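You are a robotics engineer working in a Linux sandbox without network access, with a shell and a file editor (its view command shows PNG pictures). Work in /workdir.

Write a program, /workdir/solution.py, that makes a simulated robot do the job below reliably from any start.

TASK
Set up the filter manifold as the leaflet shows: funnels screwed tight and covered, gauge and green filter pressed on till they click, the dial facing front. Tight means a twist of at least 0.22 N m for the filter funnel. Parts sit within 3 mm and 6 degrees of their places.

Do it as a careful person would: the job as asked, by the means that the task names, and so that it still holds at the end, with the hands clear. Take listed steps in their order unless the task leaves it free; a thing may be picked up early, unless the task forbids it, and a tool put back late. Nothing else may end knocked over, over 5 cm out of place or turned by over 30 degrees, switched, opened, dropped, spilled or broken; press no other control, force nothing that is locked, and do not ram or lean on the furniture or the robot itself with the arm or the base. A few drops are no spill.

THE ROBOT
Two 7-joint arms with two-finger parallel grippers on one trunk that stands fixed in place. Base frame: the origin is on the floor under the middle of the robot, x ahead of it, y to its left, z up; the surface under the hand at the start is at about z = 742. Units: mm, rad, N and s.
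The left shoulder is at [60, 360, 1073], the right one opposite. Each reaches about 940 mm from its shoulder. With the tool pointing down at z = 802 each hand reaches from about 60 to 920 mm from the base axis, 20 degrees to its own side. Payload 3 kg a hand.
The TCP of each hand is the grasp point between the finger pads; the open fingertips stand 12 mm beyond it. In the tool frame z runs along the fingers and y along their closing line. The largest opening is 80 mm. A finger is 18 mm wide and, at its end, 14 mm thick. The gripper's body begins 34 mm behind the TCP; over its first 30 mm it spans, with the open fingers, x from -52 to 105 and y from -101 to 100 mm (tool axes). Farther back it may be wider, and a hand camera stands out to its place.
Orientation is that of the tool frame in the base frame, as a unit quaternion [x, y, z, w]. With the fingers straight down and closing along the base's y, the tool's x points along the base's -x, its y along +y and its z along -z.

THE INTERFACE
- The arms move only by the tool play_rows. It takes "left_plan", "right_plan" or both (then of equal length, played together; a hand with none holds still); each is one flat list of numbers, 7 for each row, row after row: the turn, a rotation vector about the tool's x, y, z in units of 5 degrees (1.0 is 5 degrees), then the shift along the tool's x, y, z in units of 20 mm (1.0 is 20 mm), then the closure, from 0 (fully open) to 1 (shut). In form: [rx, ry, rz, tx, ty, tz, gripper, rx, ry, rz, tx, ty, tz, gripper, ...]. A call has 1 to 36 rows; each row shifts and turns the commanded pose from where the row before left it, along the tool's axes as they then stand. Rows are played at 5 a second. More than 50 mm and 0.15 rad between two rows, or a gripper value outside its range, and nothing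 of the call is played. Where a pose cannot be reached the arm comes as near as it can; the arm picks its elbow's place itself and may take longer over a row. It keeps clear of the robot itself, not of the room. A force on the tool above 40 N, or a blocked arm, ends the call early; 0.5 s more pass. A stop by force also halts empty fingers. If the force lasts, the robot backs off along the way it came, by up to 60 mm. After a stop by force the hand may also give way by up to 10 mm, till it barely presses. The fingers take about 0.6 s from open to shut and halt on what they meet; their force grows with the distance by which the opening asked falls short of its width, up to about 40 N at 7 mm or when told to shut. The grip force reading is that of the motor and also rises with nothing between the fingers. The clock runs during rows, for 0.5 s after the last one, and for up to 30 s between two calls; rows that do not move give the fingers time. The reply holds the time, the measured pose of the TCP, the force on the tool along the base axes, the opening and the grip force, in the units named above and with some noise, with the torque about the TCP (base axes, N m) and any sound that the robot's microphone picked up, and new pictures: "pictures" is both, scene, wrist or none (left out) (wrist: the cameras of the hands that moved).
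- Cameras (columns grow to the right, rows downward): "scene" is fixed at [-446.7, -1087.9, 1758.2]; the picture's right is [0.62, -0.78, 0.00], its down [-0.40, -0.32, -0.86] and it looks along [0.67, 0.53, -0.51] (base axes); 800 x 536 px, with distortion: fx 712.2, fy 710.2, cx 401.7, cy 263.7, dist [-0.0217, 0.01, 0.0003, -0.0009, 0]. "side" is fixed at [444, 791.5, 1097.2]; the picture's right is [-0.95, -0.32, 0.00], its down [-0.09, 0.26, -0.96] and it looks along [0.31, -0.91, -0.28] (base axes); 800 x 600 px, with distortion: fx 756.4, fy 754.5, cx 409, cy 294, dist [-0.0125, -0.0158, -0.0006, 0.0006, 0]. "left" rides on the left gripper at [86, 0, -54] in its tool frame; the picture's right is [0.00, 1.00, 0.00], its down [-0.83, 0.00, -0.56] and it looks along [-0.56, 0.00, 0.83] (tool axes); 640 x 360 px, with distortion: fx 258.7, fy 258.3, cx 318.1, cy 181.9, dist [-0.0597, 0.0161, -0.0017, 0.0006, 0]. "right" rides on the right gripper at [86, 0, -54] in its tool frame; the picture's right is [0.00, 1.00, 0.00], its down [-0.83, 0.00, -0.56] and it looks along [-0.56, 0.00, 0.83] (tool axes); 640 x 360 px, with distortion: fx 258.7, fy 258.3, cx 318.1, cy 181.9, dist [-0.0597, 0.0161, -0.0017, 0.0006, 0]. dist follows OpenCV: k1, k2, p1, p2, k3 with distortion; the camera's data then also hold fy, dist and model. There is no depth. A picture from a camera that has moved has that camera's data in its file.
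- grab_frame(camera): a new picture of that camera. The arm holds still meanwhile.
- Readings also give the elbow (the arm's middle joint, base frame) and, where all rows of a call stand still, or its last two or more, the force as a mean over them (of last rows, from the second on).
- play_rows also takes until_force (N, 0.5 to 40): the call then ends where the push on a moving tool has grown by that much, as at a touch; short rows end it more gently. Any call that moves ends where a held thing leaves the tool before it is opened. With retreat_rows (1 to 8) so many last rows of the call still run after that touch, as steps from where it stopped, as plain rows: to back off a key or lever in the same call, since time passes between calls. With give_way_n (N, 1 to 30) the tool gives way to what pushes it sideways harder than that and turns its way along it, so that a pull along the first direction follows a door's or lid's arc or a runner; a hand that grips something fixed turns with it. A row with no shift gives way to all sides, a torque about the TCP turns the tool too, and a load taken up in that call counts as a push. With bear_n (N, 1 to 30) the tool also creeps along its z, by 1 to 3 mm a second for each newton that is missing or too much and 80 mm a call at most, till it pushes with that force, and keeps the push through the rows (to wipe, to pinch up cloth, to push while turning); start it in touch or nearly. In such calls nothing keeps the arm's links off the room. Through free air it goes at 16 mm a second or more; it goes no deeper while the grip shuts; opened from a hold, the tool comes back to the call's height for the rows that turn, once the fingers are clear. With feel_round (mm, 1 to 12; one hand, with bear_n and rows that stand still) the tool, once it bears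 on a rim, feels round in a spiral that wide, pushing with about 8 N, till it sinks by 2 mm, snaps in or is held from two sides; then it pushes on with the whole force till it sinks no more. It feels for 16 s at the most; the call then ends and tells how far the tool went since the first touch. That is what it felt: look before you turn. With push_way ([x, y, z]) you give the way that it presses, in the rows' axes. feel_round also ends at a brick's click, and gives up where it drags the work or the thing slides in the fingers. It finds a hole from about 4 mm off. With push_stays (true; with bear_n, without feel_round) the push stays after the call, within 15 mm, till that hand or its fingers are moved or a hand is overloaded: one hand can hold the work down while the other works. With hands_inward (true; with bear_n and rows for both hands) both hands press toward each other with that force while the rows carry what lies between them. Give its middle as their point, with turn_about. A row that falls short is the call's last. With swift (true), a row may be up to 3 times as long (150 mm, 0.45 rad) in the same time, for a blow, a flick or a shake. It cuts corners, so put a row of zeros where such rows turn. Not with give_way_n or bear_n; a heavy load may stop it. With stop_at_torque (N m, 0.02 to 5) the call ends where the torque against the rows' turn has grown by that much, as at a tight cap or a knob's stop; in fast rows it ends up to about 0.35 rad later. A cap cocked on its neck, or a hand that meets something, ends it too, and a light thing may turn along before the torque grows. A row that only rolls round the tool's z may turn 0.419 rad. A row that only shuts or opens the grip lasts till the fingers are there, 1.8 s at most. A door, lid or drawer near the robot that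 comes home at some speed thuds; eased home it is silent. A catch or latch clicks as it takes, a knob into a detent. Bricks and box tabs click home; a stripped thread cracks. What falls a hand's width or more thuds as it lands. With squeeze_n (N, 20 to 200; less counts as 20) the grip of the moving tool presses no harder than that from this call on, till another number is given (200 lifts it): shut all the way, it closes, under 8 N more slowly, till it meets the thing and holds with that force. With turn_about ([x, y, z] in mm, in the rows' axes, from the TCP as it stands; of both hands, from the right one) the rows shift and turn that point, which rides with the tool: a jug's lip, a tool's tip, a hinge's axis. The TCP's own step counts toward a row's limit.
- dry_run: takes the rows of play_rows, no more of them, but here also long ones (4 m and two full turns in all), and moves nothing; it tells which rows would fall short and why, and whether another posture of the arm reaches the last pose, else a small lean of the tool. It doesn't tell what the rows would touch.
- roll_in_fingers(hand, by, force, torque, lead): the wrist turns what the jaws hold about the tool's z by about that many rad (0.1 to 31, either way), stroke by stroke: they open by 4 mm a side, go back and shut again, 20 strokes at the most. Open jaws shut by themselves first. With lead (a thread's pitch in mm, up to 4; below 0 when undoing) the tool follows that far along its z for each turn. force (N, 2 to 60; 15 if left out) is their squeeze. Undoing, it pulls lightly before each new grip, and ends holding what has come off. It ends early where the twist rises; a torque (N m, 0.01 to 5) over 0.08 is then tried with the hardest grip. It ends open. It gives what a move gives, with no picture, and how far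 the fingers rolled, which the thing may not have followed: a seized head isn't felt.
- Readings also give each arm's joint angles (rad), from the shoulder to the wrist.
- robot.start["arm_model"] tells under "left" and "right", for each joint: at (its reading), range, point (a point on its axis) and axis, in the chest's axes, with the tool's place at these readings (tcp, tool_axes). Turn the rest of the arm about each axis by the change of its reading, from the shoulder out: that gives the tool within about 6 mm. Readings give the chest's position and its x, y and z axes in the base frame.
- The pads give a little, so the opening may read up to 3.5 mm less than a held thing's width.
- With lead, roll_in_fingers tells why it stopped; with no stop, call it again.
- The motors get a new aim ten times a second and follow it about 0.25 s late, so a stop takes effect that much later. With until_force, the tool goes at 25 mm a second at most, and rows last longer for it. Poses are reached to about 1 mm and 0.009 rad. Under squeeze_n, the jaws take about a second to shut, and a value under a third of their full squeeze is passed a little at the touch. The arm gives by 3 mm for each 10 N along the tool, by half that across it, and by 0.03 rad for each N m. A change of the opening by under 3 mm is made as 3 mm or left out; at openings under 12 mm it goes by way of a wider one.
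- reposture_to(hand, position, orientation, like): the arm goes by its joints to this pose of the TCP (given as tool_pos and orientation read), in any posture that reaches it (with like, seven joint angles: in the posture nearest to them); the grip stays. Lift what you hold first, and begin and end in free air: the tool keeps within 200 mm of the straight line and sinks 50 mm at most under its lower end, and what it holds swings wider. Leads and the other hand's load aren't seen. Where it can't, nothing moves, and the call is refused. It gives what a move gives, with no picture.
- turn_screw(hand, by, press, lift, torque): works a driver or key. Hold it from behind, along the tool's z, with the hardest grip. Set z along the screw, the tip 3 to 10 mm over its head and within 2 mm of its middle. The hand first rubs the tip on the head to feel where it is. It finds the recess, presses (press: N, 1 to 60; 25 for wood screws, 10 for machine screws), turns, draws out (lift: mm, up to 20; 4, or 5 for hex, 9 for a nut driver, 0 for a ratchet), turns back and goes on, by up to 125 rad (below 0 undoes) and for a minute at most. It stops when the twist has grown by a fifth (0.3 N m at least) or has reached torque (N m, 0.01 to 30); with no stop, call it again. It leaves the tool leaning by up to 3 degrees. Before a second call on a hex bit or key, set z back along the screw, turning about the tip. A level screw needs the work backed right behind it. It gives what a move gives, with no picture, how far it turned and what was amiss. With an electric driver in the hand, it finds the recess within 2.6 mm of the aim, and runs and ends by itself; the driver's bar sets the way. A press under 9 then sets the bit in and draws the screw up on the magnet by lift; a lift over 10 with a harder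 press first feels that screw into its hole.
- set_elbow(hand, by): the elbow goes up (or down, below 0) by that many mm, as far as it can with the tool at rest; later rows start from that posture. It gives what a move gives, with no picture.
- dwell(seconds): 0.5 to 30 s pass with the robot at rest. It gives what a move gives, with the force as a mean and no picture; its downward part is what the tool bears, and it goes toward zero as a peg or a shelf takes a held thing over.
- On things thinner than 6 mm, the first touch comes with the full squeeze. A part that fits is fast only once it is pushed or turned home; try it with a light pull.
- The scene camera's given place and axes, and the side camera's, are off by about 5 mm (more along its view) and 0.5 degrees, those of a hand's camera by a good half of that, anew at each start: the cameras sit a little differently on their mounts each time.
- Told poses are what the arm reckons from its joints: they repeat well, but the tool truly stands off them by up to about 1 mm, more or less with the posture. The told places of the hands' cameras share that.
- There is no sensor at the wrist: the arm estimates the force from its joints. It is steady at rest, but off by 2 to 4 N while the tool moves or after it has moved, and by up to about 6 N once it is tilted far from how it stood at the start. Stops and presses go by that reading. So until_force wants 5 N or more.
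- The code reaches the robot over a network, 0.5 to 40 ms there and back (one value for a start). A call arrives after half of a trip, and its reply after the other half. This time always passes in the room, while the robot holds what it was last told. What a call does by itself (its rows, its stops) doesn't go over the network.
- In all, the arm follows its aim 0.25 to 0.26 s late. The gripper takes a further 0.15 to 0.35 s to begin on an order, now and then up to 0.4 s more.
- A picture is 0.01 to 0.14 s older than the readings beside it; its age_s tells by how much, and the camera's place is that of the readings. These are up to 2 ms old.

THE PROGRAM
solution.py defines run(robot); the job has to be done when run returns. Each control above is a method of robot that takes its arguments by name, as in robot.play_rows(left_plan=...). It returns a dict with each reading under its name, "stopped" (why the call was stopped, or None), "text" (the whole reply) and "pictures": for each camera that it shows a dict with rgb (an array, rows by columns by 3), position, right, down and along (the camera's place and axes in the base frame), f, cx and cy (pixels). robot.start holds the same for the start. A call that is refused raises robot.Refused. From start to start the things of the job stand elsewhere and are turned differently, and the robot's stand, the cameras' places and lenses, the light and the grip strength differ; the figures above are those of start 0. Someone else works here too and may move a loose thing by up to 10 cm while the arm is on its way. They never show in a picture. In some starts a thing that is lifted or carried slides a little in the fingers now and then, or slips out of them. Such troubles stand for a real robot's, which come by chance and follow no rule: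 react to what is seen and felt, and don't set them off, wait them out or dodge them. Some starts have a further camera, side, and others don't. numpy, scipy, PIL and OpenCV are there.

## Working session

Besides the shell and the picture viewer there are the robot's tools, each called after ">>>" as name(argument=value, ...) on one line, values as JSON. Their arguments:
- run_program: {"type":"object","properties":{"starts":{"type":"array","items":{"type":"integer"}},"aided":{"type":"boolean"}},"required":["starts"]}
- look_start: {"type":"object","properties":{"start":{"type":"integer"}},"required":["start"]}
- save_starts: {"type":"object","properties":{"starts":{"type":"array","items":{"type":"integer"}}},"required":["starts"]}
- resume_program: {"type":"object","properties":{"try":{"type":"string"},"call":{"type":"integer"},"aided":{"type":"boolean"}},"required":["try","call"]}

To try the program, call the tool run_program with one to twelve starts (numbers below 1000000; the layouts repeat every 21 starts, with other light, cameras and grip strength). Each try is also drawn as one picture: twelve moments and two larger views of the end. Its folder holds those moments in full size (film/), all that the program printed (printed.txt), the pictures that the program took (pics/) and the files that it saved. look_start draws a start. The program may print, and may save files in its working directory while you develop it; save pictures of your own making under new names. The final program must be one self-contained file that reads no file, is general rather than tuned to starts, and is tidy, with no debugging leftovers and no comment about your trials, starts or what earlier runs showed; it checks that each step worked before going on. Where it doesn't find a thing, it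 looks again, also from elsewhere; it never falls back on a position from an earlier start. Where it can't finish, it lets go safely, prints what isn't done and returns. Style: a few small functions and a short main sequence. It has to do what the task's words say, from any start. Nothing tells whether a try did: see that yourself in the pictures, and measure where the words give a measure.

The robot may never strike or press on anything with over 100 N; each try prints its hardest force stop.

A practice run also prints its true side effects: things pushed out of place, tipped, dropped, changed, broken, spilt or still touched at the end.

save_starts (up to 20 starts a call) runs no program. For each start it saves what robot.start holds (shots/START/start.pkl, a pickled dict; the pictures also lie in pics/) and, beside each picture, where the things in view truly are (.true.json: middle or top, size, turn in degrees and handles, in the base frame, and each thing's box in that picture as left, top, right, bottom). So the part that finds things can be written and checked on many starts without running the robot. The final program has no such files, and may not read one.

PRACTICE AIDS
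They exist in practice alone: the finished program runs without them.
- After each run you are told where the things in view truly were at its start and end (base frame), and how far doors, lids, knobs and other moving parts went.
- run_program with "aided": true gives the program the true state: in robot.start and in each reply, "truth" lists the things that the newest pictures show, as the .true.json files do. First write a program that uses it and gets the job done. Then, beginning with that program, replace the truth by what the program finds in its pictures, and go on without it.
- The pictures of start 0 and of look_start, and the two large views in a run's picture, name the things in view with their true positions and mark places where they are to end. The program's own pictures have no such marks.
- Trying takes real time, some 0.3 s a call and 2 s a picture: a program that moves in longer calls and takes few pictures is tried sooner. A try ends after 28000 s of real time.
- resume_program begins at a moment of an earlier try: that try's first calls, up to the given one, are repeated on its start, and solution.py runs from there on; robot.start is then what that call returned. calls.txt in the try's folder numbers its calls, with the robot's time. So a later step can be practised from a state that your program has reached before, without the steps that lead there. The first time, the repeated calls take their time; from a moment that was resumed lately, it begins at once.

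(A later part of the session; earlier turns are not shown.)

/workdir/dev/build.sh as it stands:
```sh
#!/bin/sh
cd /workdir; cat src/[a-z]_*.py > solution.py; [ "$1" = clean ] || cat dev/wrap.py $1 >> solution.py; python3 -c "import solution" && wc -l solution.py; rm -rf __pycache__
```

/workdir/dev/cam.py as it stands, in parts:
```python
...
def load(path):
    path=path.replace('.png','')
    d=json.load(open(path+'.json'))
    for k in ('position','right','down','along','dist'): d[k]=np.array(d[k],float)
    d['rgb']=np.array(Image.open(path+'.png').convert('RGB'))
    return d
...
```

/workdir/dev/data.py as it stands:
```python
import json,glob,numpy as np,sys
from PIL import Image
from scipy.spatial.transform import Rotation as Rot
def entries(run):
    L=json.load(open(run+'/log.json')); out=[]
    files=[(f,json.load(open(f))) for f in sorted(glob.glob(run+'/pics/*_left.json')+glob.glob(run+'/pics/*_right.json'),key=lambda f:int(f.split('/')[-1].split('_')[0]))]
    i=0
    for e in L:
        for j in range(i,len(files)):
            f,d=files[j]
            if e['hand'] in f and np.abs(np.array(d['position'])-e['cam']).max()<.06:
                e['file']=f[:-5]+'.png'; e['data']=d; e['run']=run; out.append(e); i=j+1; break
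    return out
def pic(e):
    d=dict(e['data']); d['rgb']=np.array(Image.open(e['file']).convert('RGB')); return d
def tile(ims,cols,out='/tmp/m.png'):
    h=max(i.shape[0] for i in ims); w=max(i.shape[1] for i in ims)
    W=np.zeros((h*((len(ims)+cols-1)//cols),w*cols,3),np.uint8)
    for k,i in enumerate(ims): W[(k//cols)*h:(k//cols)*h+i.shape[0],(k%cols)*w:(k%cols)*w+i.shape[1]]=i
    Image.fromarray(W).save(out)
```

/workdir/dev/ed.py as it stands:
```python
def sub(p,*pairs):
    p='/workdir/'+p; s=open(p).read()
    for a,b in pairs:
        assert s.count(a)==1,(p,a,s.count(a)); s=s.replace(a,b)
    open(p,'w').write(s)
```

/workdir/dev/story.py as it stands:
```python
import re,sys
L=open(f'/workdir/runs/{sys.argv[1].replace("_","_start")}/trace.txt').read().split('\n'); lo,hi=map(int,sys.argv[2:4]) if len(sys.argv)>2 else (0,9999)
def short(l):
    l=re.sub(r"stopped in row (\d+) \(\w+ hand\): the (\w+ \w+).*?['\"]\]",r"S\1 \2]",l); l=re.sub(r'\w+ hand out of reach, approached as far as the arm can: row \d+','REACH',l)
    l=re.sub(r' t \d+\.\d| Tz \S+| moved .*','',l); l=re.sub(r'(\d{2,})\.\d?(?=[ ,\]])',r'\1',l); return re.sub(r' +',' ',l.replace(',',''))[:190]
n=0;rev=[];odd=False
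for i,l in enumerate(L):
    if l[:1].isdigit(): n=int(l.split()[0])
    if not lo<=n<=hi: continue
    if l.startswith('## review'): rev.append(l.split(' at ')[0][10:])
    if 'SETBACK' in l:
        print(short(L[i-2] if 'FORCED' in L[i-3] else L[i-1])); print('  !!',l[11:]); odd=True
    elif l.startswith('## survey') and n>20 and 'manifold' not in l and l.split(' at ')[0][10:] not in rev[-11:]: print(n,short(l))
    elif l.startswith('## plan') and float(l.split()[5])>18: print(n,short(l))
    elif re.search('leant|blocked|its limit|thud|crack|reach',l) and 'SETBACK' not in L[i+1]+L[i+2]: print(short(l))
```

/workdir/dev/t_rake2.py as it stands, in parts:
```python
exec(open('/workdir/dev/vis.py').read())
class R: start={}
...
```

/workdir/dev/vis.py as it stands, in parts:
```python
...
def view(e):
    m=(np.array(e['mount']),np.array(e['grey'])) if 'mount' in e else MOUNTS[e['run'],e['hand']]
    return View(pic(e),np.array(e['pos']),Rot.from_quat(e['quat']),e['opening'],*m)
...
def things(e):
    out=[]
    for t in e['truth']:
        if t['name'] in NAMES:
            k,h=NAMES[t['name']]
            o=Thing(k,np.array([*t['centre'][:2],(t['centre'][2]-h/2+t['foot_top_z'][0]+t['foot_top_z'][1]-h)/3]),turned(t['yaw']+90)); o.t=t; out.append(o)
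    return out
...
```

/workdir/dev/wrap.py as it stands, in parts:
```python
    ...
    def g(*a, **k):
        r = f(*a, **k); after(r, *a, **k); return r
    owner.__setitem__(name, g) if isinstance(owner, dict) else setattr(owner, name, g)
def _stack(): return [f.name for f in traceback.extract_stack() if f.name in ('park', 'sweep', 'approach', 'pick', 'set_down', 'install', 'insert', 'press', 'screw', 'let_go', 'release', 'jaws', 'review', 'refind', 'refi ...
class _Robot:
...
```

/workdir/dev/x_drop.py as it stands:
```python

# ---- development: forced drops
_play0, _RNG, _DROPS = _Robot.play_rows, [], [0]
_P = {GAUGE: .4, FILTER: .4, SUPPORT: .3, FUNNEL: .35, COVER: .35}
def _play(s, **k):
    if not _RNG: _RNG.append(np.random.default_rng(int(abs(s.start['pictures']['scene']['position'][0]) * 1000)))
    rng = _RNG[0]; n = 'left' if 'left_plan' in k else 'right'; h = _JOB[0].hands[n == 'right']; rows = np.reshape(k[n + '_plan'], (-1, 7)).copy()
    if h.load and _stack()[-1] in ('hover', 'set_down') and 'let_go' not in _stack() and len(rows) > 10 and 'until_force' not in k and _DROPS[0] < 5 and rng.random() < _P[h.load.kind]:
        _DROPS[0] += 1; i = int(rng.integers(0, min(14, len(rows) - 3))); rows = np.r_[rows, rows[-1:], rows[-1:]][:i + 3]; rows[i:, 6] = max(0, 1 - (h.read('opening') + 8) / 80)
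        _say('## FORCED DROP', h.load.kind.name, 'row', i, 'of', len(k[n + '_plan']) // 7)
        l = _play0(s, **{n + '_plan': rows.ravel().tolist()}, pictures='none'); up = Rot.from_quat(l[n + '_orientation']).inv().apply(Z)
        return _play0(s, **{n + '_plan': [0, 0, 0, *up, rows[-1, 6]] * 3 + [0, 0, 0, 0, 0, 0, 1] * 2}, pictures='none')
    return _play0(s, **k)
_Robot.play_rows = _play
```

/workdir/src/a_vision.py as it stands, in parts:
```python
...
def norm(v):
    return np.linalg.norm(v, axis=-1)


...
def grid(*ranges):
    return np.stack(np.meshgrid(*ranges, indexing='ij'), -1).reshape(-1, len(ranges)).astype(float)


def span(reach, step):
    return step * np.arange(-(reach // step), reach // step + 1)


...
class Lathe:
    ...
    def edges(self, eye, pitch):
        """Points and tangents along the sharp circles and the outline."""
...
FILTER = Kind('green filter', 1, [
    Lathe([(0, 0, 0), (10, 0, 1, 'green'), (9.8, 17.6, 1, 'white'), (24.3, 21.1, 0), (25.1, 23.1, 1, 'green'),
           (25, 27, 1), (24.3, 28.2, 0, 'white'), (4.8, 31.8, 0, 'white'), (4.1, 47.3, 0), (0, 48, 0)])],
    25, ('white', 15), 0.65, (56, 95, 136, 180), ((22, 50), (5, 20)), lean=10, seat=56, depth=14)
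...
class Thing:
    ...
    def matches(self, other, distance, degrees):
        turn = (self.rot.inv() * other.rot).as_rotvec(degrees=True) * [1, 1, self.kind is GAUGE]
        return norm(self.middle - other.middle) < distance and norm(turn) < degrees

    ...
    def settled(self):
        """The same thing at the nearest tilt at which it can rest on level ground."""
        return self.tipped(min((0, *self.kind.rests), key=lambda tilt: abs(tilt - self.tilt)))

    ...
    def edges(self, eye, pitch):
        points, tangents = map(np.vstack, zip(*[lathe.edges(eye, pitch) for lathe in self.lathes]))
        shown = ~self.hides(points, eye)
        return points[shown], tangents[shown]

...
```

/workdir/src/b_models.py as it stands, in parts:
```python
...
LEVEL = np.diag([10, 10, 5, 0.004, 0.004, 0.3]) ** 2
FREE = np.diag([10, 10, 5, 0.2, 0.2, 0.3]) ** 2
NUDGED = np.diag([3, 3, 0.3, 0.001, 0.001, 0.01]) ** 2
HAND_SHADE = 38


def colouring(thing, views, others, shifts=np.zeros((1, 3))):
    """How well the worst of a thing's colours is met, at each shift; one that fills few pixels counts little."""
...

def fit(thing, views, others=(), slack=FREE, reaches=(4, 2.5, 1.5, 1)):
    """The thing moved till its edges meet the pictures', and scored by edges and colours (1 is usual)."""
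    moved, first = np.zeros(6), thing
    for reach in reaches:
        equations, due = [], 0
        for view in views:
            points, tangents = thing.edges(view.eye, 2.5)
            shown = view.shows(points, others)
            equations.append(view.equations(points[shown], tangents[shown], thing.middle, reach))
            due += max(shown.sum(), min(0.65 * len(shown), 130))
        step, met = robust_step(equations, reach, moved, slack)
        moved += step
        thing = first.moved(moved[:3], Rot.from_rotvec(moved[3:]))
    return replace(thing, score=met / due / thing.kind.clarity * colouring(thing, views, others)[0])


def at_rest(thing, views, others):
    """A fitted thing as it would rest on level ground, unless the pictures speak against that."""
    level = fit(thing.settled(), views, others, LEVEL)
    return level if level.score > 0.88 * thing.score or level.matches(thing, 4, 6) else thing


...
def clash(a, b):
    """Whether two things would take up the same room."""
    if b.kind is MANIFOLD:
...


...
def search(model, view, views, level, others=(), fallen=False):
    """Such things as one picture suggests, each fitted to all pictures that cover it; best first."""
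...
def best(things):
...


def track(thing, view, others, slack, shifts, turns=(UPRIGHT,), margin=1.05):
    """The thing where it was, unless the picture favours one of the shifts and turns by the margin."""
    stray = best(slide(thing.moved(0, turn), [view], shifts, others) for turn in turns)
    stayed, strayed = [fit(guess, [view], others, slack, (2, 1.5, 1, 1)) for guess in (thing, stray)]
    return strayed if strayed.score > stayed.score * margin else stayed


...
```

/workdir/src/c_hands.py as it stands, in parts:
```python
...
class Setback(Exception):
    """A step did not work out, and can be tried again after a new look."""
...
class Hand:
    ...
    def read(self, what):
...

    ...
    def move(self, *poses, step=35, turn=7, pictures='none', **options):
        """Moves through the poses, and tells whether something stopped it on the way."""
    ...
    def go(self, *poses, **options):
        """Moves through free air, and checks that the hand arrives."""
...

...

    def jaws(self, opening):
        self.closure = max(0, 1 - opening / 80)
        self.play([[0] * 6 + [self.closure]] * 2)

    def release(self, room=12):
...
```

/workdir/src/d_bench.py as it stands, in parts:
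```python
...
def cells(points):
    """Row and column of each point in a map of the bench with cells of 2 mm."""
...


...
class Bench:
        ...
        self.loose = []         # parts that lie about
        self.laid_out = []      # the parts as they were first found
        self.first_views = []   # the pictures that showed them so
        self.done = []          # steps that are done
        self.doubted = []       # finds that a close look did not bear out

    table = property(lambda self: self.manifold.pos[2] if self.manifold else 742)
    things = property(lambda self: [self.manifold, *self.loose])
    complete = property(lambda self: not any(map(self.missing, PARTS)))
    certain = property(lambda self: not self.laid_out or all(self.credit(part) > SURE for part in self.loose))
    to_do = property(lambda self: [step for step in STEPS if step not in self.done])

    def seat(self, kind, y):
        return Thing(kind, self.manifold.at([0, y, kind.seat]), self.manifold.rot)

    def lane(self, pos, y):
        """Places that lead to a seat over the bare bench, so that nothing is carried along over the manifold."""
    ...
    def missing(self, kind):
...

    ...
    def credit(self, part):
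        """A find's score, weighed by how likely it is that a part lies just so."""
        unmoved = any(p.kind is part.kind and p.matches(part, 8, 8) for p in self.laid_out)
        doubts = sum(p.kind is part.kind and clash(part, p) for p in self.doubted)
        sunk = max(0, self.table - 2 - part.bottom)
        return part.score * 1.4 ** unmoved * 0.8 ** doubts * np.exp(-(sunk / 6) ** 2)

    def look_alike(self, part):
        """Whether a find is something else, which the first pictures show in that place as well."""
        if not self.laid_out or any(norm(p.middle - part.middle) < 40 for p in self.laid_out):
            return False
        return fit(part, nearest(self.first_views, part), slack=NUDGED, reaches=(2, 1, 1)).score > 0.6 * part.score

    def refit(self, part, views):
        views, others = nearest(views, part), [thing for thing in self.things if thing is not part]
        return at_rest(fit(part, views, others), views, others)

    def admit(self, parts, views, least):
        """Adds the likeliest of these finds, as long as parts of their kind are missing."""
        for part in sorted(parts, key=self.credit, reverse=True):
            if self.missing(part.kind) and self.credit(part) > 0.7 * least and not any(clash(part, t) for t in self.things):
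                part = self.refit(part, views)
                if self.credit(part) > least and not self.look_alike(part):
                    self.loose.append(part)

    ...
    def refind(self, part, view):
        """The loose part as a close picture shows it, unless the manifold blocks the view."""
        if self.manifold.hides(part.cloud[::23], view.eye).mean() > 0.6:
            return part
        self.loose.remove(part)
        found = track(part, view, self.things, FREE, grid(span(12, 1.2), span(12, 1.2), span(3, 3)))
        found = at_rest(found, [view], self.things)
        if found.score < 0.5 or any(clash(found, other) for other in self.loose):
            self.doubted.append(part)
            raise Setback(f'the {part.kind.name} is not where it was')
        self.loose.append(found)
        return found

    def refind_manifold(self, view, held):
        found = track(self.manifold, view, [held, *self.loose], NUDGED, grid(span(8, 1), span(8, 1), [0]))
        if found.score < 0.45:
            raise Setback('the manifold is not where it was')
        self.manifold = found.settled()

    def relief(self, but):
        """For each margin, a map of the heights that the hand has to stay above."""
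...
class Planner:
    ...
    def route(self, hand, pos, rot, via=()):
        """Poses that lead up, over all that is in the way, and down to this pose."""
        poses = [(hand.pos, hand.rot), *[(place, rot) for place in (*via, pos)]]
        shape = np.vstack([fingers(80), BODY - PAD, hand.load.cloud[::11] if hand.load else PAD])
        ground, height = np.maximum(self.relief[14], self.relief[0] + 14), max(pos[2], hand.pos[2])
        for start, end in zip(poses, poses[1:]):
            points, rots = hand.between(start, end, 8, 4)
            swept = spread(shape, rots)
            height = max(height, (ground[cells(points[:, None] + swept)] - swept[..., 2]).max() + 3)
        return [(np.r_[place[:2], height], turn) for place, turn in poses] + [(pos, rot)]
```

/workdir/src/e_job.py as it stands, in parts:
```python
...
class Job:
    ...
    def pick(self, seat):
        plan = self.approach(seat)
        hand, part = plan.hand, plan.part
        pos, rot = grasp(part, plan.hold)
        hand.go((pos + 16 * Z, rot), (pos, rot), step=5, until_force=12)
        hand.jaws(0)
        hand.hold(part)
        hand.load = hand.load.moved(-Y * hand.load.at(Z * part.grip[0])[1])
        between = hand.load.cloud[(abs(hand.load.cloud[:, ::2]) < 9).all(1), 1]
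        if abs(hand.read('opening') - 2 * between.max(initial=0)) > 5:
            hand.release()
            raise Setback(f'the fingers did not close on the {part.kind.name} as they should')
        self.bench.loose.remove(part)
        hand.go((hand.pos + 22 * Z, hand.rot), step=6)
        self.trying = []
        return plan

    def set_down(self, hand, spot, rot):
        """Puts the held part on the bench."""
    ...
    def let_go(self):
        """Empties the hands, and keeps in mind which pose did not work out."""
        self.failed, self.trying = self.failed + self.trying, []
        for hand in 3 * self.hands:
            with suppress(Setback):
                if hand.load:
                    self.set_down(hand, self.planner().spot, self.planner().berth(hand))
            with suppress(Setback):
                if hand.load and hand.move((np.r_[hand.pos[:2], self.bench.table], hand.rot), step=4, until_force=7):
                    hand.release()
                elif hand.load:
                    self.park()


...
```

```bash
cd /workdir && python3 - <<'E'
exec(open('dev/ed.py').read())
sub('dev/story.py',("""    elif l.startswith('## survey') and n>20 and 'manifold' not in l and l.split(' at ')[0][10:] not in rev[-11:]: print(n,short(l))""",
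"""    elif l.startswith('## survey'):
        p=[float(x) for x in re.search(r'at \\[(.*?)\\]',l)[1].split()]
        if not odd and n<30: rev.append(p)
        elif not any(max(abs(a-b) for a,b in zip(p,q))<9 for q in rev): print(n,short(l))"""),
("    if l.startswith('## review'): rev.append(l.split(' at ')[0][10:])\n",""))
E
cat > /tmp/a.py <<'E'
exec(open('/workdir/dev/vis.py').read())
E=entries('/workdir/runs/021_start131')
for e in [e for e in E if 99<e['n']<160 and e['tag']!='sweep']:
    v=view(e); t=[t for t in things(e) if t.kind is FILTER][0]; f=track(t,v,(),FREE,grid(span(12, 1.2), span(12, 1.2), span(3, 3))); g=at_rest(f,[v],())
    print(e['n'],f.score,g.score,g.pos-f.pos,colouring(g,[v],()))
E
python3 /tmp/a.py; python3 - <<'E'
import re,glob,numpy as np
W=[];M={}
for f in sorted(glob.glob('/workdir/runs/0[12][01789]*/trace.txt')):
    L=open(f).read().split('\n'); k=''
    for i,l in enumerate(L):
        if ' pick.jaws ' in l and ' pick ' in L[i+1]:
            F=[eval(re.search(r'F (\[.*?\])',x)[1])[2] for x in L[i:i+2]]; W.append((F[1],F[0],f[14:26]))
        m=re.match(r'## check_load (\w+)',l); k=m[1] if m else k
        m=re.match(r'## refind_manifold manifold s (\S+)',l)
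        if m and 'start130' not in f: M.setdefault(k,[]).append(float(m[1]))
W.sort(); print(len(W),W[:22])
for k in M: print(k,len(M[k]),sorted(M[k])[:8],np.median(M[k]))
E
grep -h 'release.jaws' runs/021_start132/trace.txt | grep -c thud; grep -c FORCED runs/021_start128/trace.txt; grep -A1 FORCED runs/021_start128/trace.txt runs/021_start132/trace.txt -h | grep -A1 'funnel' | cut -c1-90
```

```text
100 1.050211402962679 0.3040131712156532 [ 2.59  0.69 -2.06] [0.37]
123 1.1212979967573133 0.24189468221712662 [ 2.25 -1.72 -2.15] [0.26]
157 1.1871030382115966 0.23852555146539578 [ 1.01  2.46 -1.94] [0.26]
570 [(-29.7, 1.7, '021_start130'), (-27.8, 0.0, '021_start130'), (-26.9, -1.2, '021_start130'), (-25.2, 3.3, '021_start130'), (-24.1, 3.8, '021_start130'), (-22.5, 1.9, '021_start130'), (-21.8, -0.1, '021_start130'), (-21.8, 3.0, '021_start130'), (-21.7, 0.2, '021_start130'), (-15.8, -1.6, '021_start130'), (-5.3, -2.6, '019_start116'), (-5.2, -1.6, '019_start116'), (-4.8, -2.9, '019_start116'), (-4.2, -2.3, '020_start122'), (-4.0, -3.0, '019_start116'), (-4.0, -0.7, '020_start122'), (-4.0, 0.3, '017_start110'), (-3.9, -2.9, '019_start116'), (-3.9, -1.8, '017_start101'), (-3.9, 3.4, '020_start125'), (-3.7, -0.9, '021_start129'), (-3.7, 0.2, '019_start118')]
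gauge 66 [0.85, 0.94, 1.05, 1.08, 1.1, 1.1, 1.1, 1.11] 1.25
filter 60 [0.75, 0.76, 0.8, 0.82, 0.82, 0.82, 0.82, 0.83] 0.93
support 177 [0.48, 0.53, 0.6, 0.84, 0.86, 0.88, 0.89, 0.93] 1.19
funnel 86 [0.2, 0.23, 0.23, 0.39, 0.4, 0.42, 0.62, 0.66] 1.19
cover 161 [0.64, 0.7, 0.91, 0.97, 0.97, 0.97, 0.98, 0.99] 1.16
0
5
## FORCED DROP filter funnel row 3 of 22
198 install.hover r t 585.6 [637.6, -390.0, 959.0] 5/25/0 F [-1.7, -0.2, -0.1] Tz 0.08 o 6
--
## FORCED DROP funnel cover row 8 of 25
373 install.hover r t 1113.8 [683.4, -418.2, 972.6] 5/5/0 F [0.4, -1.2, 0.1] Tz 0.03 o 24.
--
## FORCED DROP filter funnel row 9 of 22
177 install.hover r t 528.2 [679.8, -102.3, 953.3] 49/25/0 F [-1.3, -1.3, 1.6] Tz -0.19 o 
--
## FORCED DROP filter funnel row 10 of 16
196 install.hover l t 603.7 [780.3, 15.9, 949.8] 17/25/0 F [-0.4, -0.7, -0.6] Tz 0.2 o 65.
--
## FORCED DROP funnel cover row 6 of 28
386 install.hover r t 1183.8 [658.3, -354.4, 963.7] -1/20/0 F [-0.5, -0.2, 0.0] Tz -0.08 o
```

```bash
cd /workdir && python3 - <<'E'
import re,glob,json,numpy as np
N={'gauge':'vacuum gauge','filter':'pump guard filter','support':'membrane support','funnel':'filter funnel','cover':'funnel cover'}
for f in sorted(glob.glob('/workdir/runs/0[12][01789]*/trace.txt')):
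    L=open(f).read().split('\n'); J=json.load(open(f.replace('trace.txt','log.json'))); n=0
    for i,l in enumerate(L):
        if l[:1].isdigit(): n=int(l.split()[0])
        m=re.match(r'## refind (\w+) s (\S+) at \[(.*?)\] .* ERR \[(.*?)\]',l)
        if m and float(m[2])<.5:
            at,err=[np.array(m[k].split(),float) for k in (3,4)]
            if np.linalg.norm(err)>15:
                last=[e['n'] for e in J if e['n']<=n and any(t['name']==N[m[1]] and np.linalg.norm(at[:2]-t['centre'][:2])<18 for t in e['truth'])]
                new=[e['n'] for e in J if any(t['name']==N[m[1]] and np.linalg.norm(at-err-t['centre'])<4 for t in e['truth'])]
                print(f[14:26],n,m[1],at.round(),err.round(),'last seen',last[-1:],'first new',new[:1])
        m=re.match(r'## refind_manifold manifold s 0.[0-3]',l)
        if m: print(f[14:26],n,l[:150])
E
```

```text
017_start104 260 ## refind_manifold manifold s 0.39 at [ 805.1 -102.9  785.5] tilt 0 yaw -0.7 ERR [-5.9 -3.9  0.5] tilt 0 yaw -10.0 moved [-8.6 -0.4 -0. ]
017_start106 176 ## refind_manifold manifold s 0.23 at [ 795.8 -153.4  784.5] tilt 0 yaw -3.5 ERR [ 51.8 -20.4   0.5] tilt 0 yaw -44.0 moved [-0.9 -0.1 -0.1]
017_start106 221 ## refind_manifold manifold s 0.20 at [ 796.3 -153.5  784.6] tilt 0 yaw -3.1 ERR [ 52.3 -19.5   0.6] tilt 0 yaw -44.0 moved [-0.5 -0.2 -0. ]
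017_start106 263 ## refind_manifold manifold s 0.23 at [ 795.3 -153.5  784.5] tilt 0 yaw -3.4 ERR [ 51.3 -19.5   0.5] tilt 0 yaw -43.0 moved [-1.5 -0.2 -0. ]
017_start108 179 funnel [ 723. -414.  779.] [ 50. -20.  -2.] last seen [178] first new [179]
017_start110 113 support [ 640. -103.  742.] [11. 51. -5.] last seen [112] first new [113]
019_start113 133 support [647. -50. 750.] [81. -7.  3.] last seen [132] first new [133]
019_start114 326 funnel [ 869. -377.  798.] [21. -3.  8.] last seen [] first new [3]
019_start116 474 cover [870. 142. 752.] [  54.  174. -157.] last seen [] first new [448]
019_start118 281 funnel [ 844. -348.  782.] [79. -7.  2.] last seen [279] first new [281]
020_start122 553 cover [612. -36. 757.] [10. 18. 11.] last seen [479] first new [553]
020_start123 492 cover [636. -84. 769.] [-12.  -0.  19.] last seen [492] first new [492]
020_start124 281 support [ 463. -266.  745.] [-295. -176.    1.] last seen [] first new [250]
020_start125 224 funnel [ 651. -370.  788.] [-42.  26.   0.] last seen [223] first new [224]
021_start128 127 support [ 628. -133.  759.] [-72. -17.  -3.] last seen [126] first new [127]
021_start129 75 gauge [ 631. -120.  787.] [-28.  -1.  28.] last seen [] first new [75]
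021_start129 86 gauge [ 660. -119.  758.] [  2. -68.  -1.] last seen [85] first new [86]
021_start130 350 ## refind_manifold manifold s 0.13 at [803.5 -26.4 789.4] tilt 0 yaw -7.7 ERR [  3.5  89.6 -54.6] tilt 2 yaw 61.0 moved [-8.1  5.3 -0. ]
021_start132 321 funnel [ 839. -333.  782.] [ 70. -42.  -3.] last seen [320] first new [321]
021_start133 333 funnel [ 858. -397.  788.] [66.  8. -6.] last seen [287] first new [333]
```

```bash
cd /workdir && python3 - <<'E'
exec(open('dev/ed.py').read())
sub('src/b_models.py',
('''    level = fit(thing.settled(), views, others, LEVEL)
    return level if level.score > 0.88 * thing.score or level.matches(thing, 4, 6) else thing
''','''    level = thing.settled()
    if not level.matches(thing, 1, 6):
        level = best(fit(level, views, others, LEVEL, reaches) for reaches in (COARSE, FINE))
    return level if level.score >= 0.88 * thing.score else thing
'''),
('HAND_SHADE = 38\n','''# How far (pixels) the rounds of a fit look for edges.
COARSE, FINE = (4, 2.5, 1.5, 1), (2, 1.5, 1, 1)
HAND_SHADE = 38
'''),
('reaches=(4, 2.5, 1.5, 1))','reaches=COARSE)'),('slack, (2, 1.5, 1, 1))','slack, FINE)'))
sub('src/d_bench.py',
('''        return part.score * 1.4 ** unmoved * 0.8 ** doubts * np.exp(-(sunk / 6) ** 2)
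''','''        credit = part.score * 1.4 ** unmoved * np.exp(-(sunk / 6) ** 2)
        return min(credit, 0.55 + (credit - 0.55) * 0.6 ** doubts)
'''),
('slack=NUDGED, reaches=(2, 1, 1))','(), NUDGED, FINE)'),
('at_rest(fit(part, views, others), views, others)','at_rest(fit(part, views, others, FREE, FINE), views, others)'),
('''            if self.missing(part.kind) and self.credit(part) > 0.7 * least and not any(clash(part, t) for t in self.things):
''','''            known = any(clash(part, other) for other in self.things + self.mounted)
            if self.missing(part.kind) and self.credit(part) > 0.7 * least and not known:
'''),
('''    complete = property''','''    mounted = property(lambda self: [self.seat(*step) for step in self.done])
    complete = property'''),
('found.score < 0.45:\n            raise Setback(\'the manifold','found.score < 0.33:\n            raise Setback(\'the manifold'),
('found.score < 0.5 or any','found.score < 0.45 or any'),
('''        """Poses that lead up, over all that is in the way, and down to this pose."""''','''        """Poses that lead to this one, rising no sooner and no higher than what is in the way requires."""'''),
('''        ground, height = np.maximum(self.relief[14], self.relief[0] + 14), max(pos[2], hand.pos[2])
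''','''        ground, height, route = np.maximum(self.relief[14], self.relief[0] + 14), hand.pos[2], []
'''),
('''            height = max(height, (ground[cells(points[:, None] + swept)] - swept[..., 2]).max() + 3)
        return [(np.r_[place[:2], height], turn) for place, turn in poses] + [(pos, rot)]''',
'''            height = max(height, end[0][2], (ground[cells(points[:, None] + swept)] - swept[..., 2]).max() + 3)
            route += [(np.r_[place[:2], height], turn) for place, turn in (start, end)]
        return route + [(pos, rot)]'''))
sub('src/c_hands.py',('''    def jaws(self''','''    def lift(self):
        """Lifts the load a little; if more comes with it than a loose part weighs, puts it back."""
        pos, rot, name = self.pos, self.rot, self.load.kind.name
        if self.move((pos + 22 * Z, rot), step=6) or self.read('ft_force')[2] < -10:
            self.move((pos, rot), step=3)
            self.release()
            raise Setback(f'the {name} does not come free')

    def jaws(self'''))
sub('src/e_job.py',("        hand.go((hand.pos + 22 * Z, hand.rot), step=6)\n","        hand.lift()\n"),
('''                if hand.load:
                    self.set_down(hand, self''','''                if hand.load:
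                    hand.lift()
                    self.set_down(hand, self'''))
E
grep -n -A12 'def move' src/c_hands.py
```

```text
104:    def move(self, *poses, step=35, turn=7, pictures='none', **options):
105-        """Moves through the poses, and tells whether something stopped it on the way."""
106-        path = [(self.pos, self.rot)]
107-        for pose in poses:
108-            points, rots = self.between(path[-1], pose, step, turn)
109-            path += [(points[i], rots[i]) for i in range(1, len(points))]
110-        rows = [np.r_[(a.inv() * b).as_rotvec(degrees=True) / 5, (a.inv().apply(q - b.apply(PAD) - p) + PAD) / 20,
111-                      self.closure] for (p, a), (q, b) in zip(path, path[1:] + path[-1:])]
112-        while rows:
113-            self.play(rows[:36], pictures='none' if rows[36:] else pictures, **options)
114-            rows = [] if self.reply['stopped'] or 'out of reach' in self.reply['text'] else rows[36:]
115-        return bool(self.reply['stopped'])
116-
```

```bash
cd /workdir && sed -i "s/self.read('ft_force')\[2\] < -10:/self.read('ft_force')[2] < -11:/" src/c_hands.py && sed -i "s/'free', 'rake')/'free', 'rake', 'lift')/" dev/wrap.py && dev/build.sh dev/x_drop.py
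```

```text
1279 solution.py
```

>>> run_program(starts=[130,131,134,135,136,137,138,139], aided=true)

```text
start 130: the program ran to its end; ended at 1055 s after 385 calls; force stops 0; side effects: none; picture: runs/022_start130/film.png
truly, at the start (base frame, mm): membrane support middle [608.0, 294.0, 762.0], turned -89.0 degrees; funnel cover middle [631.0, -450.0, 762.0], turned -88.0 degrees; membrane support middle [708.0, 296.0, 762.0], turned -89.0 degrees; funnel cover middle [731.0, -446.0, 762.0], turned -88.0 degrees; membrane support middle [808.0, 297.0, 762.0], turned -89.0 degrees; funnel cover middle [831.0, -442.0, 762.0], turned -88.0 degrees; filter funnel middle [626.0, -340.0, 788.0], turned -88.0 degrees; filter funnel middle [726.0, -336.0, 788.0], turned -88.0 degrees; filter funnel middle [826.0, -332.0, 788.0], turned -88.0 degrees; vacuum gauge middle [645.0, 190.0, 781.0], turned -89.0 degrees; pump guard filter middle [775.0, 192.0, 772.0], turned -89.0 degrees; funnel tray middle [728.0, -391.0, 751.0], turned -88.0 degrees; membrane tray middle [709.0, 241.0, 754.0], turned -89.0 degrees; filter manifold middle [819.0, -72.0, 789.0], turned -89.0 degrees; green plug middle [593.0, 434.0, 751.0], turned 1.0 degrees; white plug middle [629.0, 434.0, 751.0], turned 1.0 degrees
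truly, at the end (base frame, mm): membrane support middle [817.0, 7.0, 831.0], turned -134.0 degrees; funnel cover middle [817.0, 8.0, 911.0], turned -59.0 degrees; membrane support middle [817.0, -75.0, 831.0], turned -108.0 degrees; funnel cover middle [818.0, -74.0, 911.0], turned -68.0 degrees; membrane support middle [818.0, -156.0, 831.0], turned -108.0 degrees; funnel cover middle [819.0, -155.0, 911.0], turned -64.0 degrees; filter funnel middle [816.0, 8.0, 864.0], turned -6.0 degrees; filter funnel middle [817.0, -74.0, 864.0], turned -2.0 degrees; filter funnel middle [818.0, -156.0, 864.0], turned -11.0 degrees; vacuum gauge middle [816.0, 78.0, 833.0], turned -89.0 degrees; pump guard filter middle [819.0, -226.0, 824.0], turned -74.0 degrees; white plug middle [629.0, 434.0, 751.0], turned 1.0 degrees; red plug middle [662.0, 435.0, 751.0], turned 1.0 degrees; green plug middle [593.0, 434.0, 751.0], turned 1.0 degrees; yellow plug middle [692.0, 436.0, 751.0], turned 1.0 degrees; bench fermenter middle [766.0, 600.0, 826.0], turned -89.0 degrees
Looking again: the vacuum gauge slipped out of the fingers.
Looking again: the filter funnel slipped out of the fingers.
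Looking again: the funnel cover slipped out of the fingers.

start 131: the program ran to its end; ended at 1588 s after 503 calls; force stops 0; side effects: none; picture: runs/022_start131/film.png
truly, at the start (base frame, mm): membrane support middle [663.0, 263.0, 755.0], turned -90.0 degrees; funnel cover middle [643.0, -494.0, 755.0], turned -92.0 degrees; membrane support middle [763.0, 263.0, 755.0], turned -90.0 degrees; funnel cover middle [743.0, -498.0, 755.0], turned -92.0 degrees; membrane support middle [863.0, 262.0, 755.0], turned -90.0 degrees; funnel cover middle [843.0, -501.0, 755.0], turned -92.0 degrees; filter funnel middle [647.0, -384.0, 781.0], turned -92.0 degrees; filter funnel middle [747.0, -388.0, 781.0], turned -92.0 degrees; filter funnel middle [847.0, -391.0, 781.0], turned -92.0 degrees; vacuum gauge middle [698.0, 158.0, 774.0], turned -90.0 degrees; pump guard filter middle [828.0, 157.0, 765.0], turned -90.0 degrees; filter manifold middle [824.0, -126.0, 782.0], turned -91.0 degrees; green plug middle [618.0, 388.0, 744.0], turned -1.0 degrees; white plug middle [653.0, 388.0, 744.0], turned -1.0 degrees; red plug middle [686.0, 387.0, 744.0], turned -1.0 degrees; membrane tray middle [763.0, 208.0, 747.0], turned -90.0 degrees
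truly, at the end (base frame, mm): membrane support middle [825.0, -47.0, 824.0], turned -93.0 degrees; funnel cover middle [826.0, -47.0, 904.0], turned -75.0 degrees; membrane support middle [822.0, -129.0, 824.0], turned -97.0 degrees; funnel cover middle [822.0, -129.0, 904.0], turned -79.0 degrees; membrane support middle [819.0, -210.0, 824.0], turned -94.0 degrees; funnel cover middle [819.0, -211.0, 904.0], turned -81.0 degrees; filter funnel middle [826.0, -47.0, 857.0], turned -35.0 degrees; filter funnel middle [822.0, -129.0, 857.0], turned -4.0 degrees; filter funnel middle [818.0, -211.0, 857.0], turned 4.0 degrees; vacuum gauge middle [829.0, 23.0, 826.0], turned -93.0 degrees; pump guard filter middle [815.0, -281.0, 817.0], turned -103.0 degrees; bench fermenter middle [797.0, 548.0, 819.0], turned -91.0 degrees; white plug middle [653.0, 388.0, 744.0], turned -1.0 degrees; green plug middle [618.0, 388.0, 744.0], turned -1.0 degrees; red plug middle [686.0, 387.0, 744.0], turned -1.0 degrees; yellow plug middle [717.0, 387.0, 744.0], turned -1.0 degrees
Looking again: the vacuum gauge slipped out of the fingers.
Looking again: the vacuum gauge slipped out of the fingers.
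Looking again: the vacuum gauge slipped out of the fingers.
Looking again: the green filter slipped out of the fingers.
Looking again: the green filter slipped out of the fingers.
Looking again: no green filter could be taken.

start 134: the program ran to its end; ended at 1612 s after 546 calls; force stops 0; side effects: none; picture: runs/022_start134/film.png
truly, at the start (base frame, mm): membrane support middle [651.0, 292.0, 765.0], turned -90.0 degrees; funnel cover middle [646.0, -462.0, 766.0], turned -89.0 degrees; membrane support middle [751.0, 292.0, 765.0], turned -90.0 degrees; funnel cover middle [746.0, -461.0, 766.0], turned -89.0 degrees; membrane support middle [851.0, 293.0, 765.0], turned -90.0 degrees; funnel cover middle [846.0, -459.0, 766.0], turned -89.0 degrees; filter funnel middle [644.0, -352.0, 791.0], turned -89.0 degrees; filter funnel middle [744.0, -351.0, 791.0], turned -89.0 degrees; filter funnel middle [844.0, -349.0, 791.0], turned -89.0 degrees; vacuum gauge middle [687.0, 187.0, 785.0], turned -90.0 degrees; pump guard filter middle [817.0, 188.0, 775.0], turned -90.0 degrees; green plug middle [592.0, 418.0, 755.0], turned 2.0 degrees; white plug middle [627.0, 419.0, 755.0], turned 2.0 degrees; red plug middle [660.0, 420.0, 755.0], turned 2.0 degrees; filter manifold middle [824.0, -86.0, 792.0], turned -88.0 degrees; yellow plug middle [691.0, 421.0, 755.0], turned 2.0 degrees
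truly, at the end (base frame, mm): membrane support middle [820.0, -4.0, 834.0], turned -153.0 degrees; funnel cover middle [821.0, -4.0, 915.0], turned -62.0 degrees; membrane support middle [821.0, -86.0, 834.0], turned -63.0 degrees; funnel cover middle [824.0, -167.0, 915.0], turned -130.0 degrees; membrane support middle [823.0, -168.0, 834.0], turned -55.0 degrees; funnel cover middle [823.0, -85.0, 915.0], turned -73.0 degrees; filter funnel middle [820.0, -4.0, 867.0], turned -25.0 degrees; filter funnel middle [822.0, -86.0, 867.0], turned -5.0 degrees; filter funnel middle [824.0, -168.0, 867.0], turned -13.0 degrees; vacuum gauge middle [819.0, 66.0, 837.0], turned -89.0 degrees; pump guard filter middle [825.0, -238.0, 827.0], turned -4.0 degrees; white plug middle [627.0, 419.0, 755.0], turned 2.0 degrees; red plug middle [660.0, 420.0, 755.0], turned 2.0 degrees; bench fermenter middle [763.0, 586.0, 830.0], turned -88.0 degrees; yellow plug middle [691.0, 421.0, 755.0], turned 2.0 degrees; green plug middle [592.0, 418.0, 755.0], turned 2.0 degrees
Looking again: the vacuum gauge slipped out of the fingers.
Looking again: the vacuum gauge is not where it was.
Looking again: the vacuum gauge is not where it was.
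Looking again: the vacuum gauge slipped out of the fingers.
Looking again: the vacuum gauge slipped out of the fingers.
Looking again: the vacuum gauge slipped out of the fingers.
Looking again: the vacuum gauge slipped out of the fingers.
Looking again: the filter funnel slipped out of the fingers.
Looking again: the funnel cover slipped out of the fingers.

start 135: the program ran to its end; ended at 1355 s after 481 calls; force stops 0; side effects: none; picture: runs/022_start135/film.png
truly, at the start (base frame, mm): membrane support middle [662.0, 272.0, 761.0], turned -92.0 degrees; funnel cover middle [645.0, -480.0, 762.0], turned -91.0 degrees; membrane support middle [762.0, 269.0, 761.0], turned -92.0 degrees; funnel cover middle [745.0, -483.0, 762.0], turned -91.0 degrees; membrane support middle [862.0, 265.0, 761.0], turned -92.0 degrees; funnel cover middle [845.0, -485.0, 762.0], turned -91.0 degrees; filter funnel middle [648.0, -370.0, 787.0], turned -91.0 degrees; filter funnel middle [748.0, -373.0, 787.0], turned -91.0 degrees; filter funnel middle [848.0, -375.0, 787.0], turned -91.0 degrees; vacuum gauge middle [693.0, 166.0, 781.0], turned -92.0 degrees; pump guard filter middle [823.0, 161.0, 771.0], turned -92.0 degrees; filter manifold middle [813.0, -114.0, 788.0], turned -91.0 degrees; green plug middle [608.0, 401.0, 751.0], turned -1.0 degrees; white plug middle [643.0, 400.0, 751.0], turned -1.0 degrees; red plug middle [676.0, 399.0, 751.0], turned -1.0 degrees
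truly, at the end (base frame, mm): membrane support middle [811.0, -195.0, 830.0], turned -64.0 degrees; funnel cover middle [817.0, -32.0, 911.0], turned -73.0 degrees; membrane support middle [813.0, -114.0, 830.0], turned 49.0 degrees; funnel cover middle [815.0, -114.0, 911.0], turned -75.0 degrees; membrane support middle [816.0, -32.0, 830.0], turned -93.0 degrees; funnel cover middle [811.0, -195.0, 911.0], turned -78.0 degrees; filter funnel middle [811.0, -196.0, 863.0], turned -74.0 degrees; filter funnel middle [816.0, -32.0, 863.0], turned -34.0 degrees; filter funnel middle [814.0, -114.0, 863.0], turned 2.0 degrees; vacuum gauge middle [819.0, 38.0, 833.0], turned -91.0 degrees; pump guard filter middle [809.0, -266.0, 823.0], turned -49.0 degrees; white plug middle [643.0, 400.0, 751.0], turned -1.0 degrees; bench fermenter middle [787.0, 560.0, 826.0], turned -91.0 degrees; green plug middle [608.0, 401.0, 751.0], turned -1.0 degrees; red plug middle [676.0, 399.0, 751.0], turned -1.0 degrees; yellow plug middle [707.0, 398.0, 751.0], turned -1.0 degrees
Looking again: the membrane support slipped out of the fingers.
Looking again: the membrane support slipped out of the fingers.
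Looking again: the membrane support does not go onto its seat.
Looking again: the filter funnel slipped out of the fingers.
Looking again: the filter funnel slipped out of the fingers.
Looking again: the funnel cover slipped out of the fingers.

start 136: the program ran to its end; ended at 1349 s after 443 calls; force stops 0; side effects: none; picture: runs/022_start136/film.png
truly, at the start (base frame, mm): membrane support middle [663.0, 245.0, 764.0], turned -97.0 degrees; funnel cover middle [597.0, -506.0, 764.0], turned -96.0 degrees; membrane support middle [763.0, 233.0, 764.0], turned -97.0 degrees; funnel cover middle [696.0, -517.0, 764.0], turned -96.0 degrees; membrane support middle [862.0, 220.0, 764.0], turned -97.0 degrees; funnel cover middle [796.0, -528.0, 764.0], turned -96.0 degrees; filter funnel middle [609.0, -397.0, 790.0], turned -96.0 degrees; filter funnel middle [709.0, -408.0, 790.0], turned -96.0 degrees; filter funnel middle [808.0, -419.0, 790.0], turned -96.0 degrees; vacuum gauge middle [685.0, 137.0, 783.0], turned -97.0 degrees; pump guard filter middle [814.0, 120.0, 774.0], turned -97.0 degrees; green plug middle [633.0, 373.0, 753.0], turned -5.0 degrees; white plug middle [669.0, 369.0, 753.0], turned -5.0 degrees; membrane tray middle [756.0, 178.0, 756.0], turned -97.0 degrees; filter manifold middle [803.0, -155.0, 791.0], turned -95.0 degrees; red plug middle [701.0, 366.0, 753.0], turned -5.0 degrees
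truly, at the end (base frame, mm): membrane support middle [795.0, -236.0, 833.0], turned -19.0 degrees; funnel cover middle [803.0, -155.0, 913.0], turned -81.0 degrees; membrane support middle [809.0, -74.0, 833.0], turned 143.0 degrees; funnel cover middle [797.0, -237.0, 913.0], turned -87.0 degrees; membrane support middle [802.0, -156.0, 833.0], turned -142.0 degrees; funnel cover middle [811.0, -74.0, 913.0], turned -78.0 degrees; filter funnel middle [796.0, -237.0, 866.0], turned 6.0 degrees; filter funnel middle [810.0, -74.0, 866.0], turned -38.0 degrees; filter funnel middle [803.0, -155.0, 866.0], turned 2.0 degrees; vacuum gauge middle [816.0, -4.0, 836.0], turned -95.0 degrees; pump guard filter middle [789.0, -307.0, 826.0], turned 8.0 degrees; funnel tray middle [703.0, -462.0, 753.0], turned -96.0 degrees; green plug middle [633.0, 373.0, 753.0], turned -5.0 degrees; white plug middle [669.0, 369.0, 753.0], turned -5.0 degrees; bench fermenter middle [823.0, 519.0, 828.0], turned -95.0 degrees; red plug middle [701.0, 366.0, 753.0], turned -5.0 degrees
Looking again: the green filter slipped out of the fingers.
Looking again: the green filter slipped out of the fingers.
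Looking again: the membrane support is not where it was.
Looking again: the membrane support slipped out of the fingers.
Looking again: the filter funnel slipped out of the fingers.
Looking again: no filter funnel could be taken.
Looking again: the filter funnel slipped out of the fingers.

start 137: the program ran to its end; ended at 565 s after 155 calls; force stops 0; side effects: vm guard on the floor; picture: runs/022_start137/film.png
truly, at the start (base frame, mm): membrane support middle [648.0, 280.0, 767.0], turned -94.0 degrees; funnel cover middle [630.0, -480.0, 767.0], turned -91.0 degrees; membrane support middle [747.0, 272.0, 767.0], turned -94.0 degrees; funnel cover middle [730.0, -481.0, 767.0], turned -91.0 degrees; membrane support middle [847.0, 265.0, 767.0], turned -94.0 degrees; funnel cover middle [830.0, -483.0, 767.0], turned -91.0 degrees; filter funnel middle [632.0, -370.0, 793.0], turned -91.0 degrees; filter funnel middle [732.0, -371.0, 793.0], turned -91.0 degrees; filter funnel middle [832.0, -373.0, 793.0], turned -91.0 degrees; vacuum gauge middle [675.0, 172.0, 786.0], turned -94.0 degrees; pump guard filter middle [805.0, 163.0, 777.0], turned -94.0 degrees; green plug middle [610.0, 404.0, 756.0], turned -1.0 degrees; white plug middle [646.0, 403.0, 756.0], turned -1.0 degrees; red plug middle [679.0, 402.0, 756.0], turned -1.0 degrees; yellow plug middle [709.0, 401.0, 756.0], turned -1.0 degrees; membrane tray middle [743.0, 218.0, 759.0], turned -94.0 degrees
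truly, at the end (base frame, mm): membrane support middle [648.0, 280.0, 767.0], turned -94.0 degrees; funnel cover middle [630.0, -480.0, 767.0], turned -91.0 degrees; membrane support middle [747.0, 273.0, 767.0], turned -94.0 degrees; funnel cover middle [730.0, -481.0, 767.0], turned -91.0 degrees; membrane support middle [847.0, 266.0, 767.0], turned -94.0 degrees; funnel cover middle [830.0, -483.0, 767.0], turned -91.0 degrees; filter funnel middle [632.0, -370.0, 793.0], turned -91.0 degrees; filter funnel middle [732.0, -371.0, 793.0], turned -91.0 degrees; filter funnel middle [832.0, -373.0, 793.0], turned -91.0 degrees; vacuum gauge middle [817.0, 40.0, 838.0], turned -92.0 degrees; pump guard filter middle [255.0, -63.0, 30.0], turned -101.0 degrees; white plug middle [646.0, 403.0, 756.0], turned -1.0 degrees; green plug middle [610.0, 404.0, 756.0], turned -1.0 degrees; red plug middle [679.0, 402.0, 756.0], turned -1.0 degrees; bench fermenter middle [791.0, 562.0, 831.0], turned -91.0 degrees; yellow plug middle [709.0, 401.0, 756.0], turned -1.0 degrees
Looking again: the green filter slipped out of the fingers.
Looking again: the green filter slipped out of the fingers.
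Looking again: the green filter slipped out of the fingers.
Looking again: the green filter slipped out of the fingers.
Looking again: the green filter slipped out of the fingers.
Not done: the green filter at -152 mm from the middle of the manifold.
Not done: the membrane support at 81.5 mm from the middle of the manifold.
Not done: the membrane support at 0 mm from the middle of the manifold.
Not done: the membrane support at -81.5 mm from the middle of the manifold.
Not done: the filter funnel at 81.5 mm from the middle of the manifold.
Not done: the filter funnel at 0 mm from the middle of the manifold.
Not done: the filter funnel at -81.5 mm from the middle of the manifold.
Not done: the funnel cover at 81.5 mm from the middle of the manifold.
Not done: the funnel cover at 0 mm from the middle of the manifold.
Not done: the funnel cover at -81.5 mm from the middle of the manifold.

start 138: the program ran to its end; ended at 1254 s after 449 calls; force stops 0; side effects: none; picture: runs/022_start138/film.png
truly, at the start (base frame, mm): membrane support middle [634.0, 321.0, 751.0], turned -92.0 degrees; funnel cover middle [659.0, -435.0, 751.0], turned -88.0 degrees; membrane support middle [734.0, 318.0, 751.0], turned -92.0 degrees; funnel cover middle [759.0, -432.0, 751.0], turned -88.0 degrees; membrane support middle [834.0, 314.0, 751.0], turned -92.0 degrees; funnel cover middle [859.0, -429.0, 751.0], turned -88.0 degrees; filter funnel middle [656.0, -325.0, 777.0], turned -88.0 degrees; filter funnel middle [756.0, -322.0, 777.0], turned -88.0 degrees; filter funnel middle [856.0, -319.0, 777.0], turned -88.0 degrees; vacuum gauge middle [665.0, 215.0, 770.0], turned -92.0 degrees; pump guard filter middle [795.0, 211.0, 761.0], turned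 -92.0 degrees; filter manifold middle [809.0, -61.0, 778.0], turned -88.0 degrees; funnel tray middle [758.0, -377.0, 740.0], turned -88.0 degrees; green plug middle [578.0, 443.0, 740.0], turned 2.0 degrees; white plug middle [614.0, 444.0, 740.0], turned 2.0 degrees; membrane tray middle [732.0, 263.0, 743.0], turned -92.0 degrees
truly, at the end (base frame, mm): membrane support middle [807.0, 20.0, 820.0], turned -136.0 degrees; funnel cover middle [807.0, 21.0, 900.0], turned -64.0 degrees; membrane support middle [807.0, -61.0, 820.0], turned -116.0 degrees; funnel cover middle [809.0, -61.0, 900.0], turned -73.0 degrees; membrane support middle [809.0, -143.0, 820.0], turned 89.0 degrees; funnel cover middle [808.0, -144.0, 900.0], turned -77.0 degrees; filter funnel middle [807.0, 20.0, 853.0], turned -23.0 degrees; filter funnel middle [808.0, -62.0, 853.0], turned 0.0 degrees; filter funnel middle [809.0, -143.0, 853.0], turned 30.0 degrees; vacuum gauge middle [805.0, 90.0, 822.0], turned -89.0 degrees; pump guard filter middle [810.0, -213.0, 813.0], turned -81.0 degrees; red plug middle [647.0, 445.0, 740.0], turned 2.0 degrees; white plug middle [614.0, 444.0, 740.0], turned 2.0 degrees; yellow plug middle [677.0, 446.0, 740.0], turned 2.0 degrees; green plug middle [578.0, 443.0, 740.0], turned 2.0 degrees; blue plug middle [712.0, 447.0, 740.0], turned 2.0 degrees
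Looking again: the green filter slipped out of the fingers.
Looking again: the membrane support slipped out of the fingers.
Looking again: the membrane support slipped out of the fingers.
Looking again: the filter funnel slipped out of the fingers.
Looking again: the funnel cover slipped out of the fingers.

start 139: the program ran to its end; ended at 817 s after 183 calls; force stops 0; side effects: none; picture: runs/022_start139/film.png
truly, at the start (base frame, mm): membrane support middle [629.0, 275.0, 767.0], turned -90.0 degrees; funnel cover middle [650.0, -466.0, 767.0], turned -89.0 degrees; membrane support middle [729.0, 276.0, 767.0], turned -90.0 degrees; funnel cover middle [750.0, -464.0, 767.0], turned -89.0 degrees; membrane support middle [829.0, 276.0, 767.0], turned -90.0 degrees; funnel cover middle [850.0, -461.0, 767.0], turned -89.0 degrees; filter funnel middle [647.0, -356.0, 793.0], turned -89.0 degrees; filter funnel middle [747.0, -354.0, 793.0], turned -89.0 degrees; filter funnel middle [847.0, -351.0, 793.0], turned -89.0 degrees; vacuum gauge middle [665.0, 170.0, 786.0], turned -90.0 degrees; pump guard filter middle [795.0, 171.0, 777.0], turned -90.0 degrees; membrane tray middle [730.0, 221.0, 759.0], turned -90.0 degrees; white plug middle [631.0, 415.0, 756.0], turned 1.0 degrees; red plug middle [664.0, 415.0, 756.0], turned 1.0 degrees; green plug middle [596.0, 414.0, 756.0], turned 1.0 degrees; yellow plug middle [695.0, 416.0, 756.0], turned 1.0 degrees
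truly, at the end (base frame, mm): membrane support middle [639.0, 316.0, 767.0], turned -91.0 degrees; funnel cover middle [650.0, -466.0, 767.0], turned -89.0 degrees; membrane support middle [739.0, 314.0, 767.0], turned -91.0 degrees; funnel cover middle [750.0, -464.0, 767.0], turned -89.0 degrees; membrane support middle [839.0, 312.0, 767.0], turned -91.0 degrees; funnel cover middle [850.0, -461.0, 767.0], turned -89.0 degrees; filter funnel middle [647.0, -356.0, 793.0], turned -89.0 degrees; filter funnel middle [747.0, -354.0, 793.0], turned -89.0 degrees; filter funnel middle [847.0, -351.0, 793.0], turned -89.0 degrees; vacuum gauge middle [666.0, 125.0, 767.0], turned 0.0 degrees; pump guard filter middle [802.0, 208.0, 777.0], turned -91.0 degrees; white plug middle [632.0, 429.0, 756.0], turned 4.0 degrees; red plug middle [665.0, 425.0, 756.0], turned 3.0 degrees; bench fermenter middle [769.0, 580.0, 831.0], turned -89.0 degrees; green plug middle [597.0, 424.0, 756.0], turned 3.0 degrees; yellow plug middle [695.0, 422.0, 756.0], turned 3.0 degrees
Looking again: the vacuum gauge slipped out of the fingers.
Looking again: the vacuum gauge slipped out of the fingers.
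Looking again: no vacuum gauge could be taken.
Looking again: no vacuum gauge could be taken.
Looking again: no vacuum gauge could be taken.
Looking again: no vacuum gauge could be taken.
Not done: the vacuum gauge at 152 mm from the middle of the manifold.
Not done: the green filter at -152 mm from the middle of the manifold.
Not done: the membrane support at 81.5 mm from the middle of the manifold.
Not done: the membrane support at 0 mm from the middle of the manifold.
Not done: the membrane support at -81.5 mm from the middle of the manifold.
Not done: the filter funnel at 81.5 mm from the middle of the manifold.
Not done: the filter funnel at 0 mm from the middle of the manifold.
Not done: the filter funnel at -81.5 mm from the middle of the manifold.
Not done: the funnel cover at 81.5 mm from the middle of the manifold.
Not done: the funnel cover at 0 mm from the middle of the manifold.
Not done: the funnel cover at -81.5 mm from the middle of the manifold.
```

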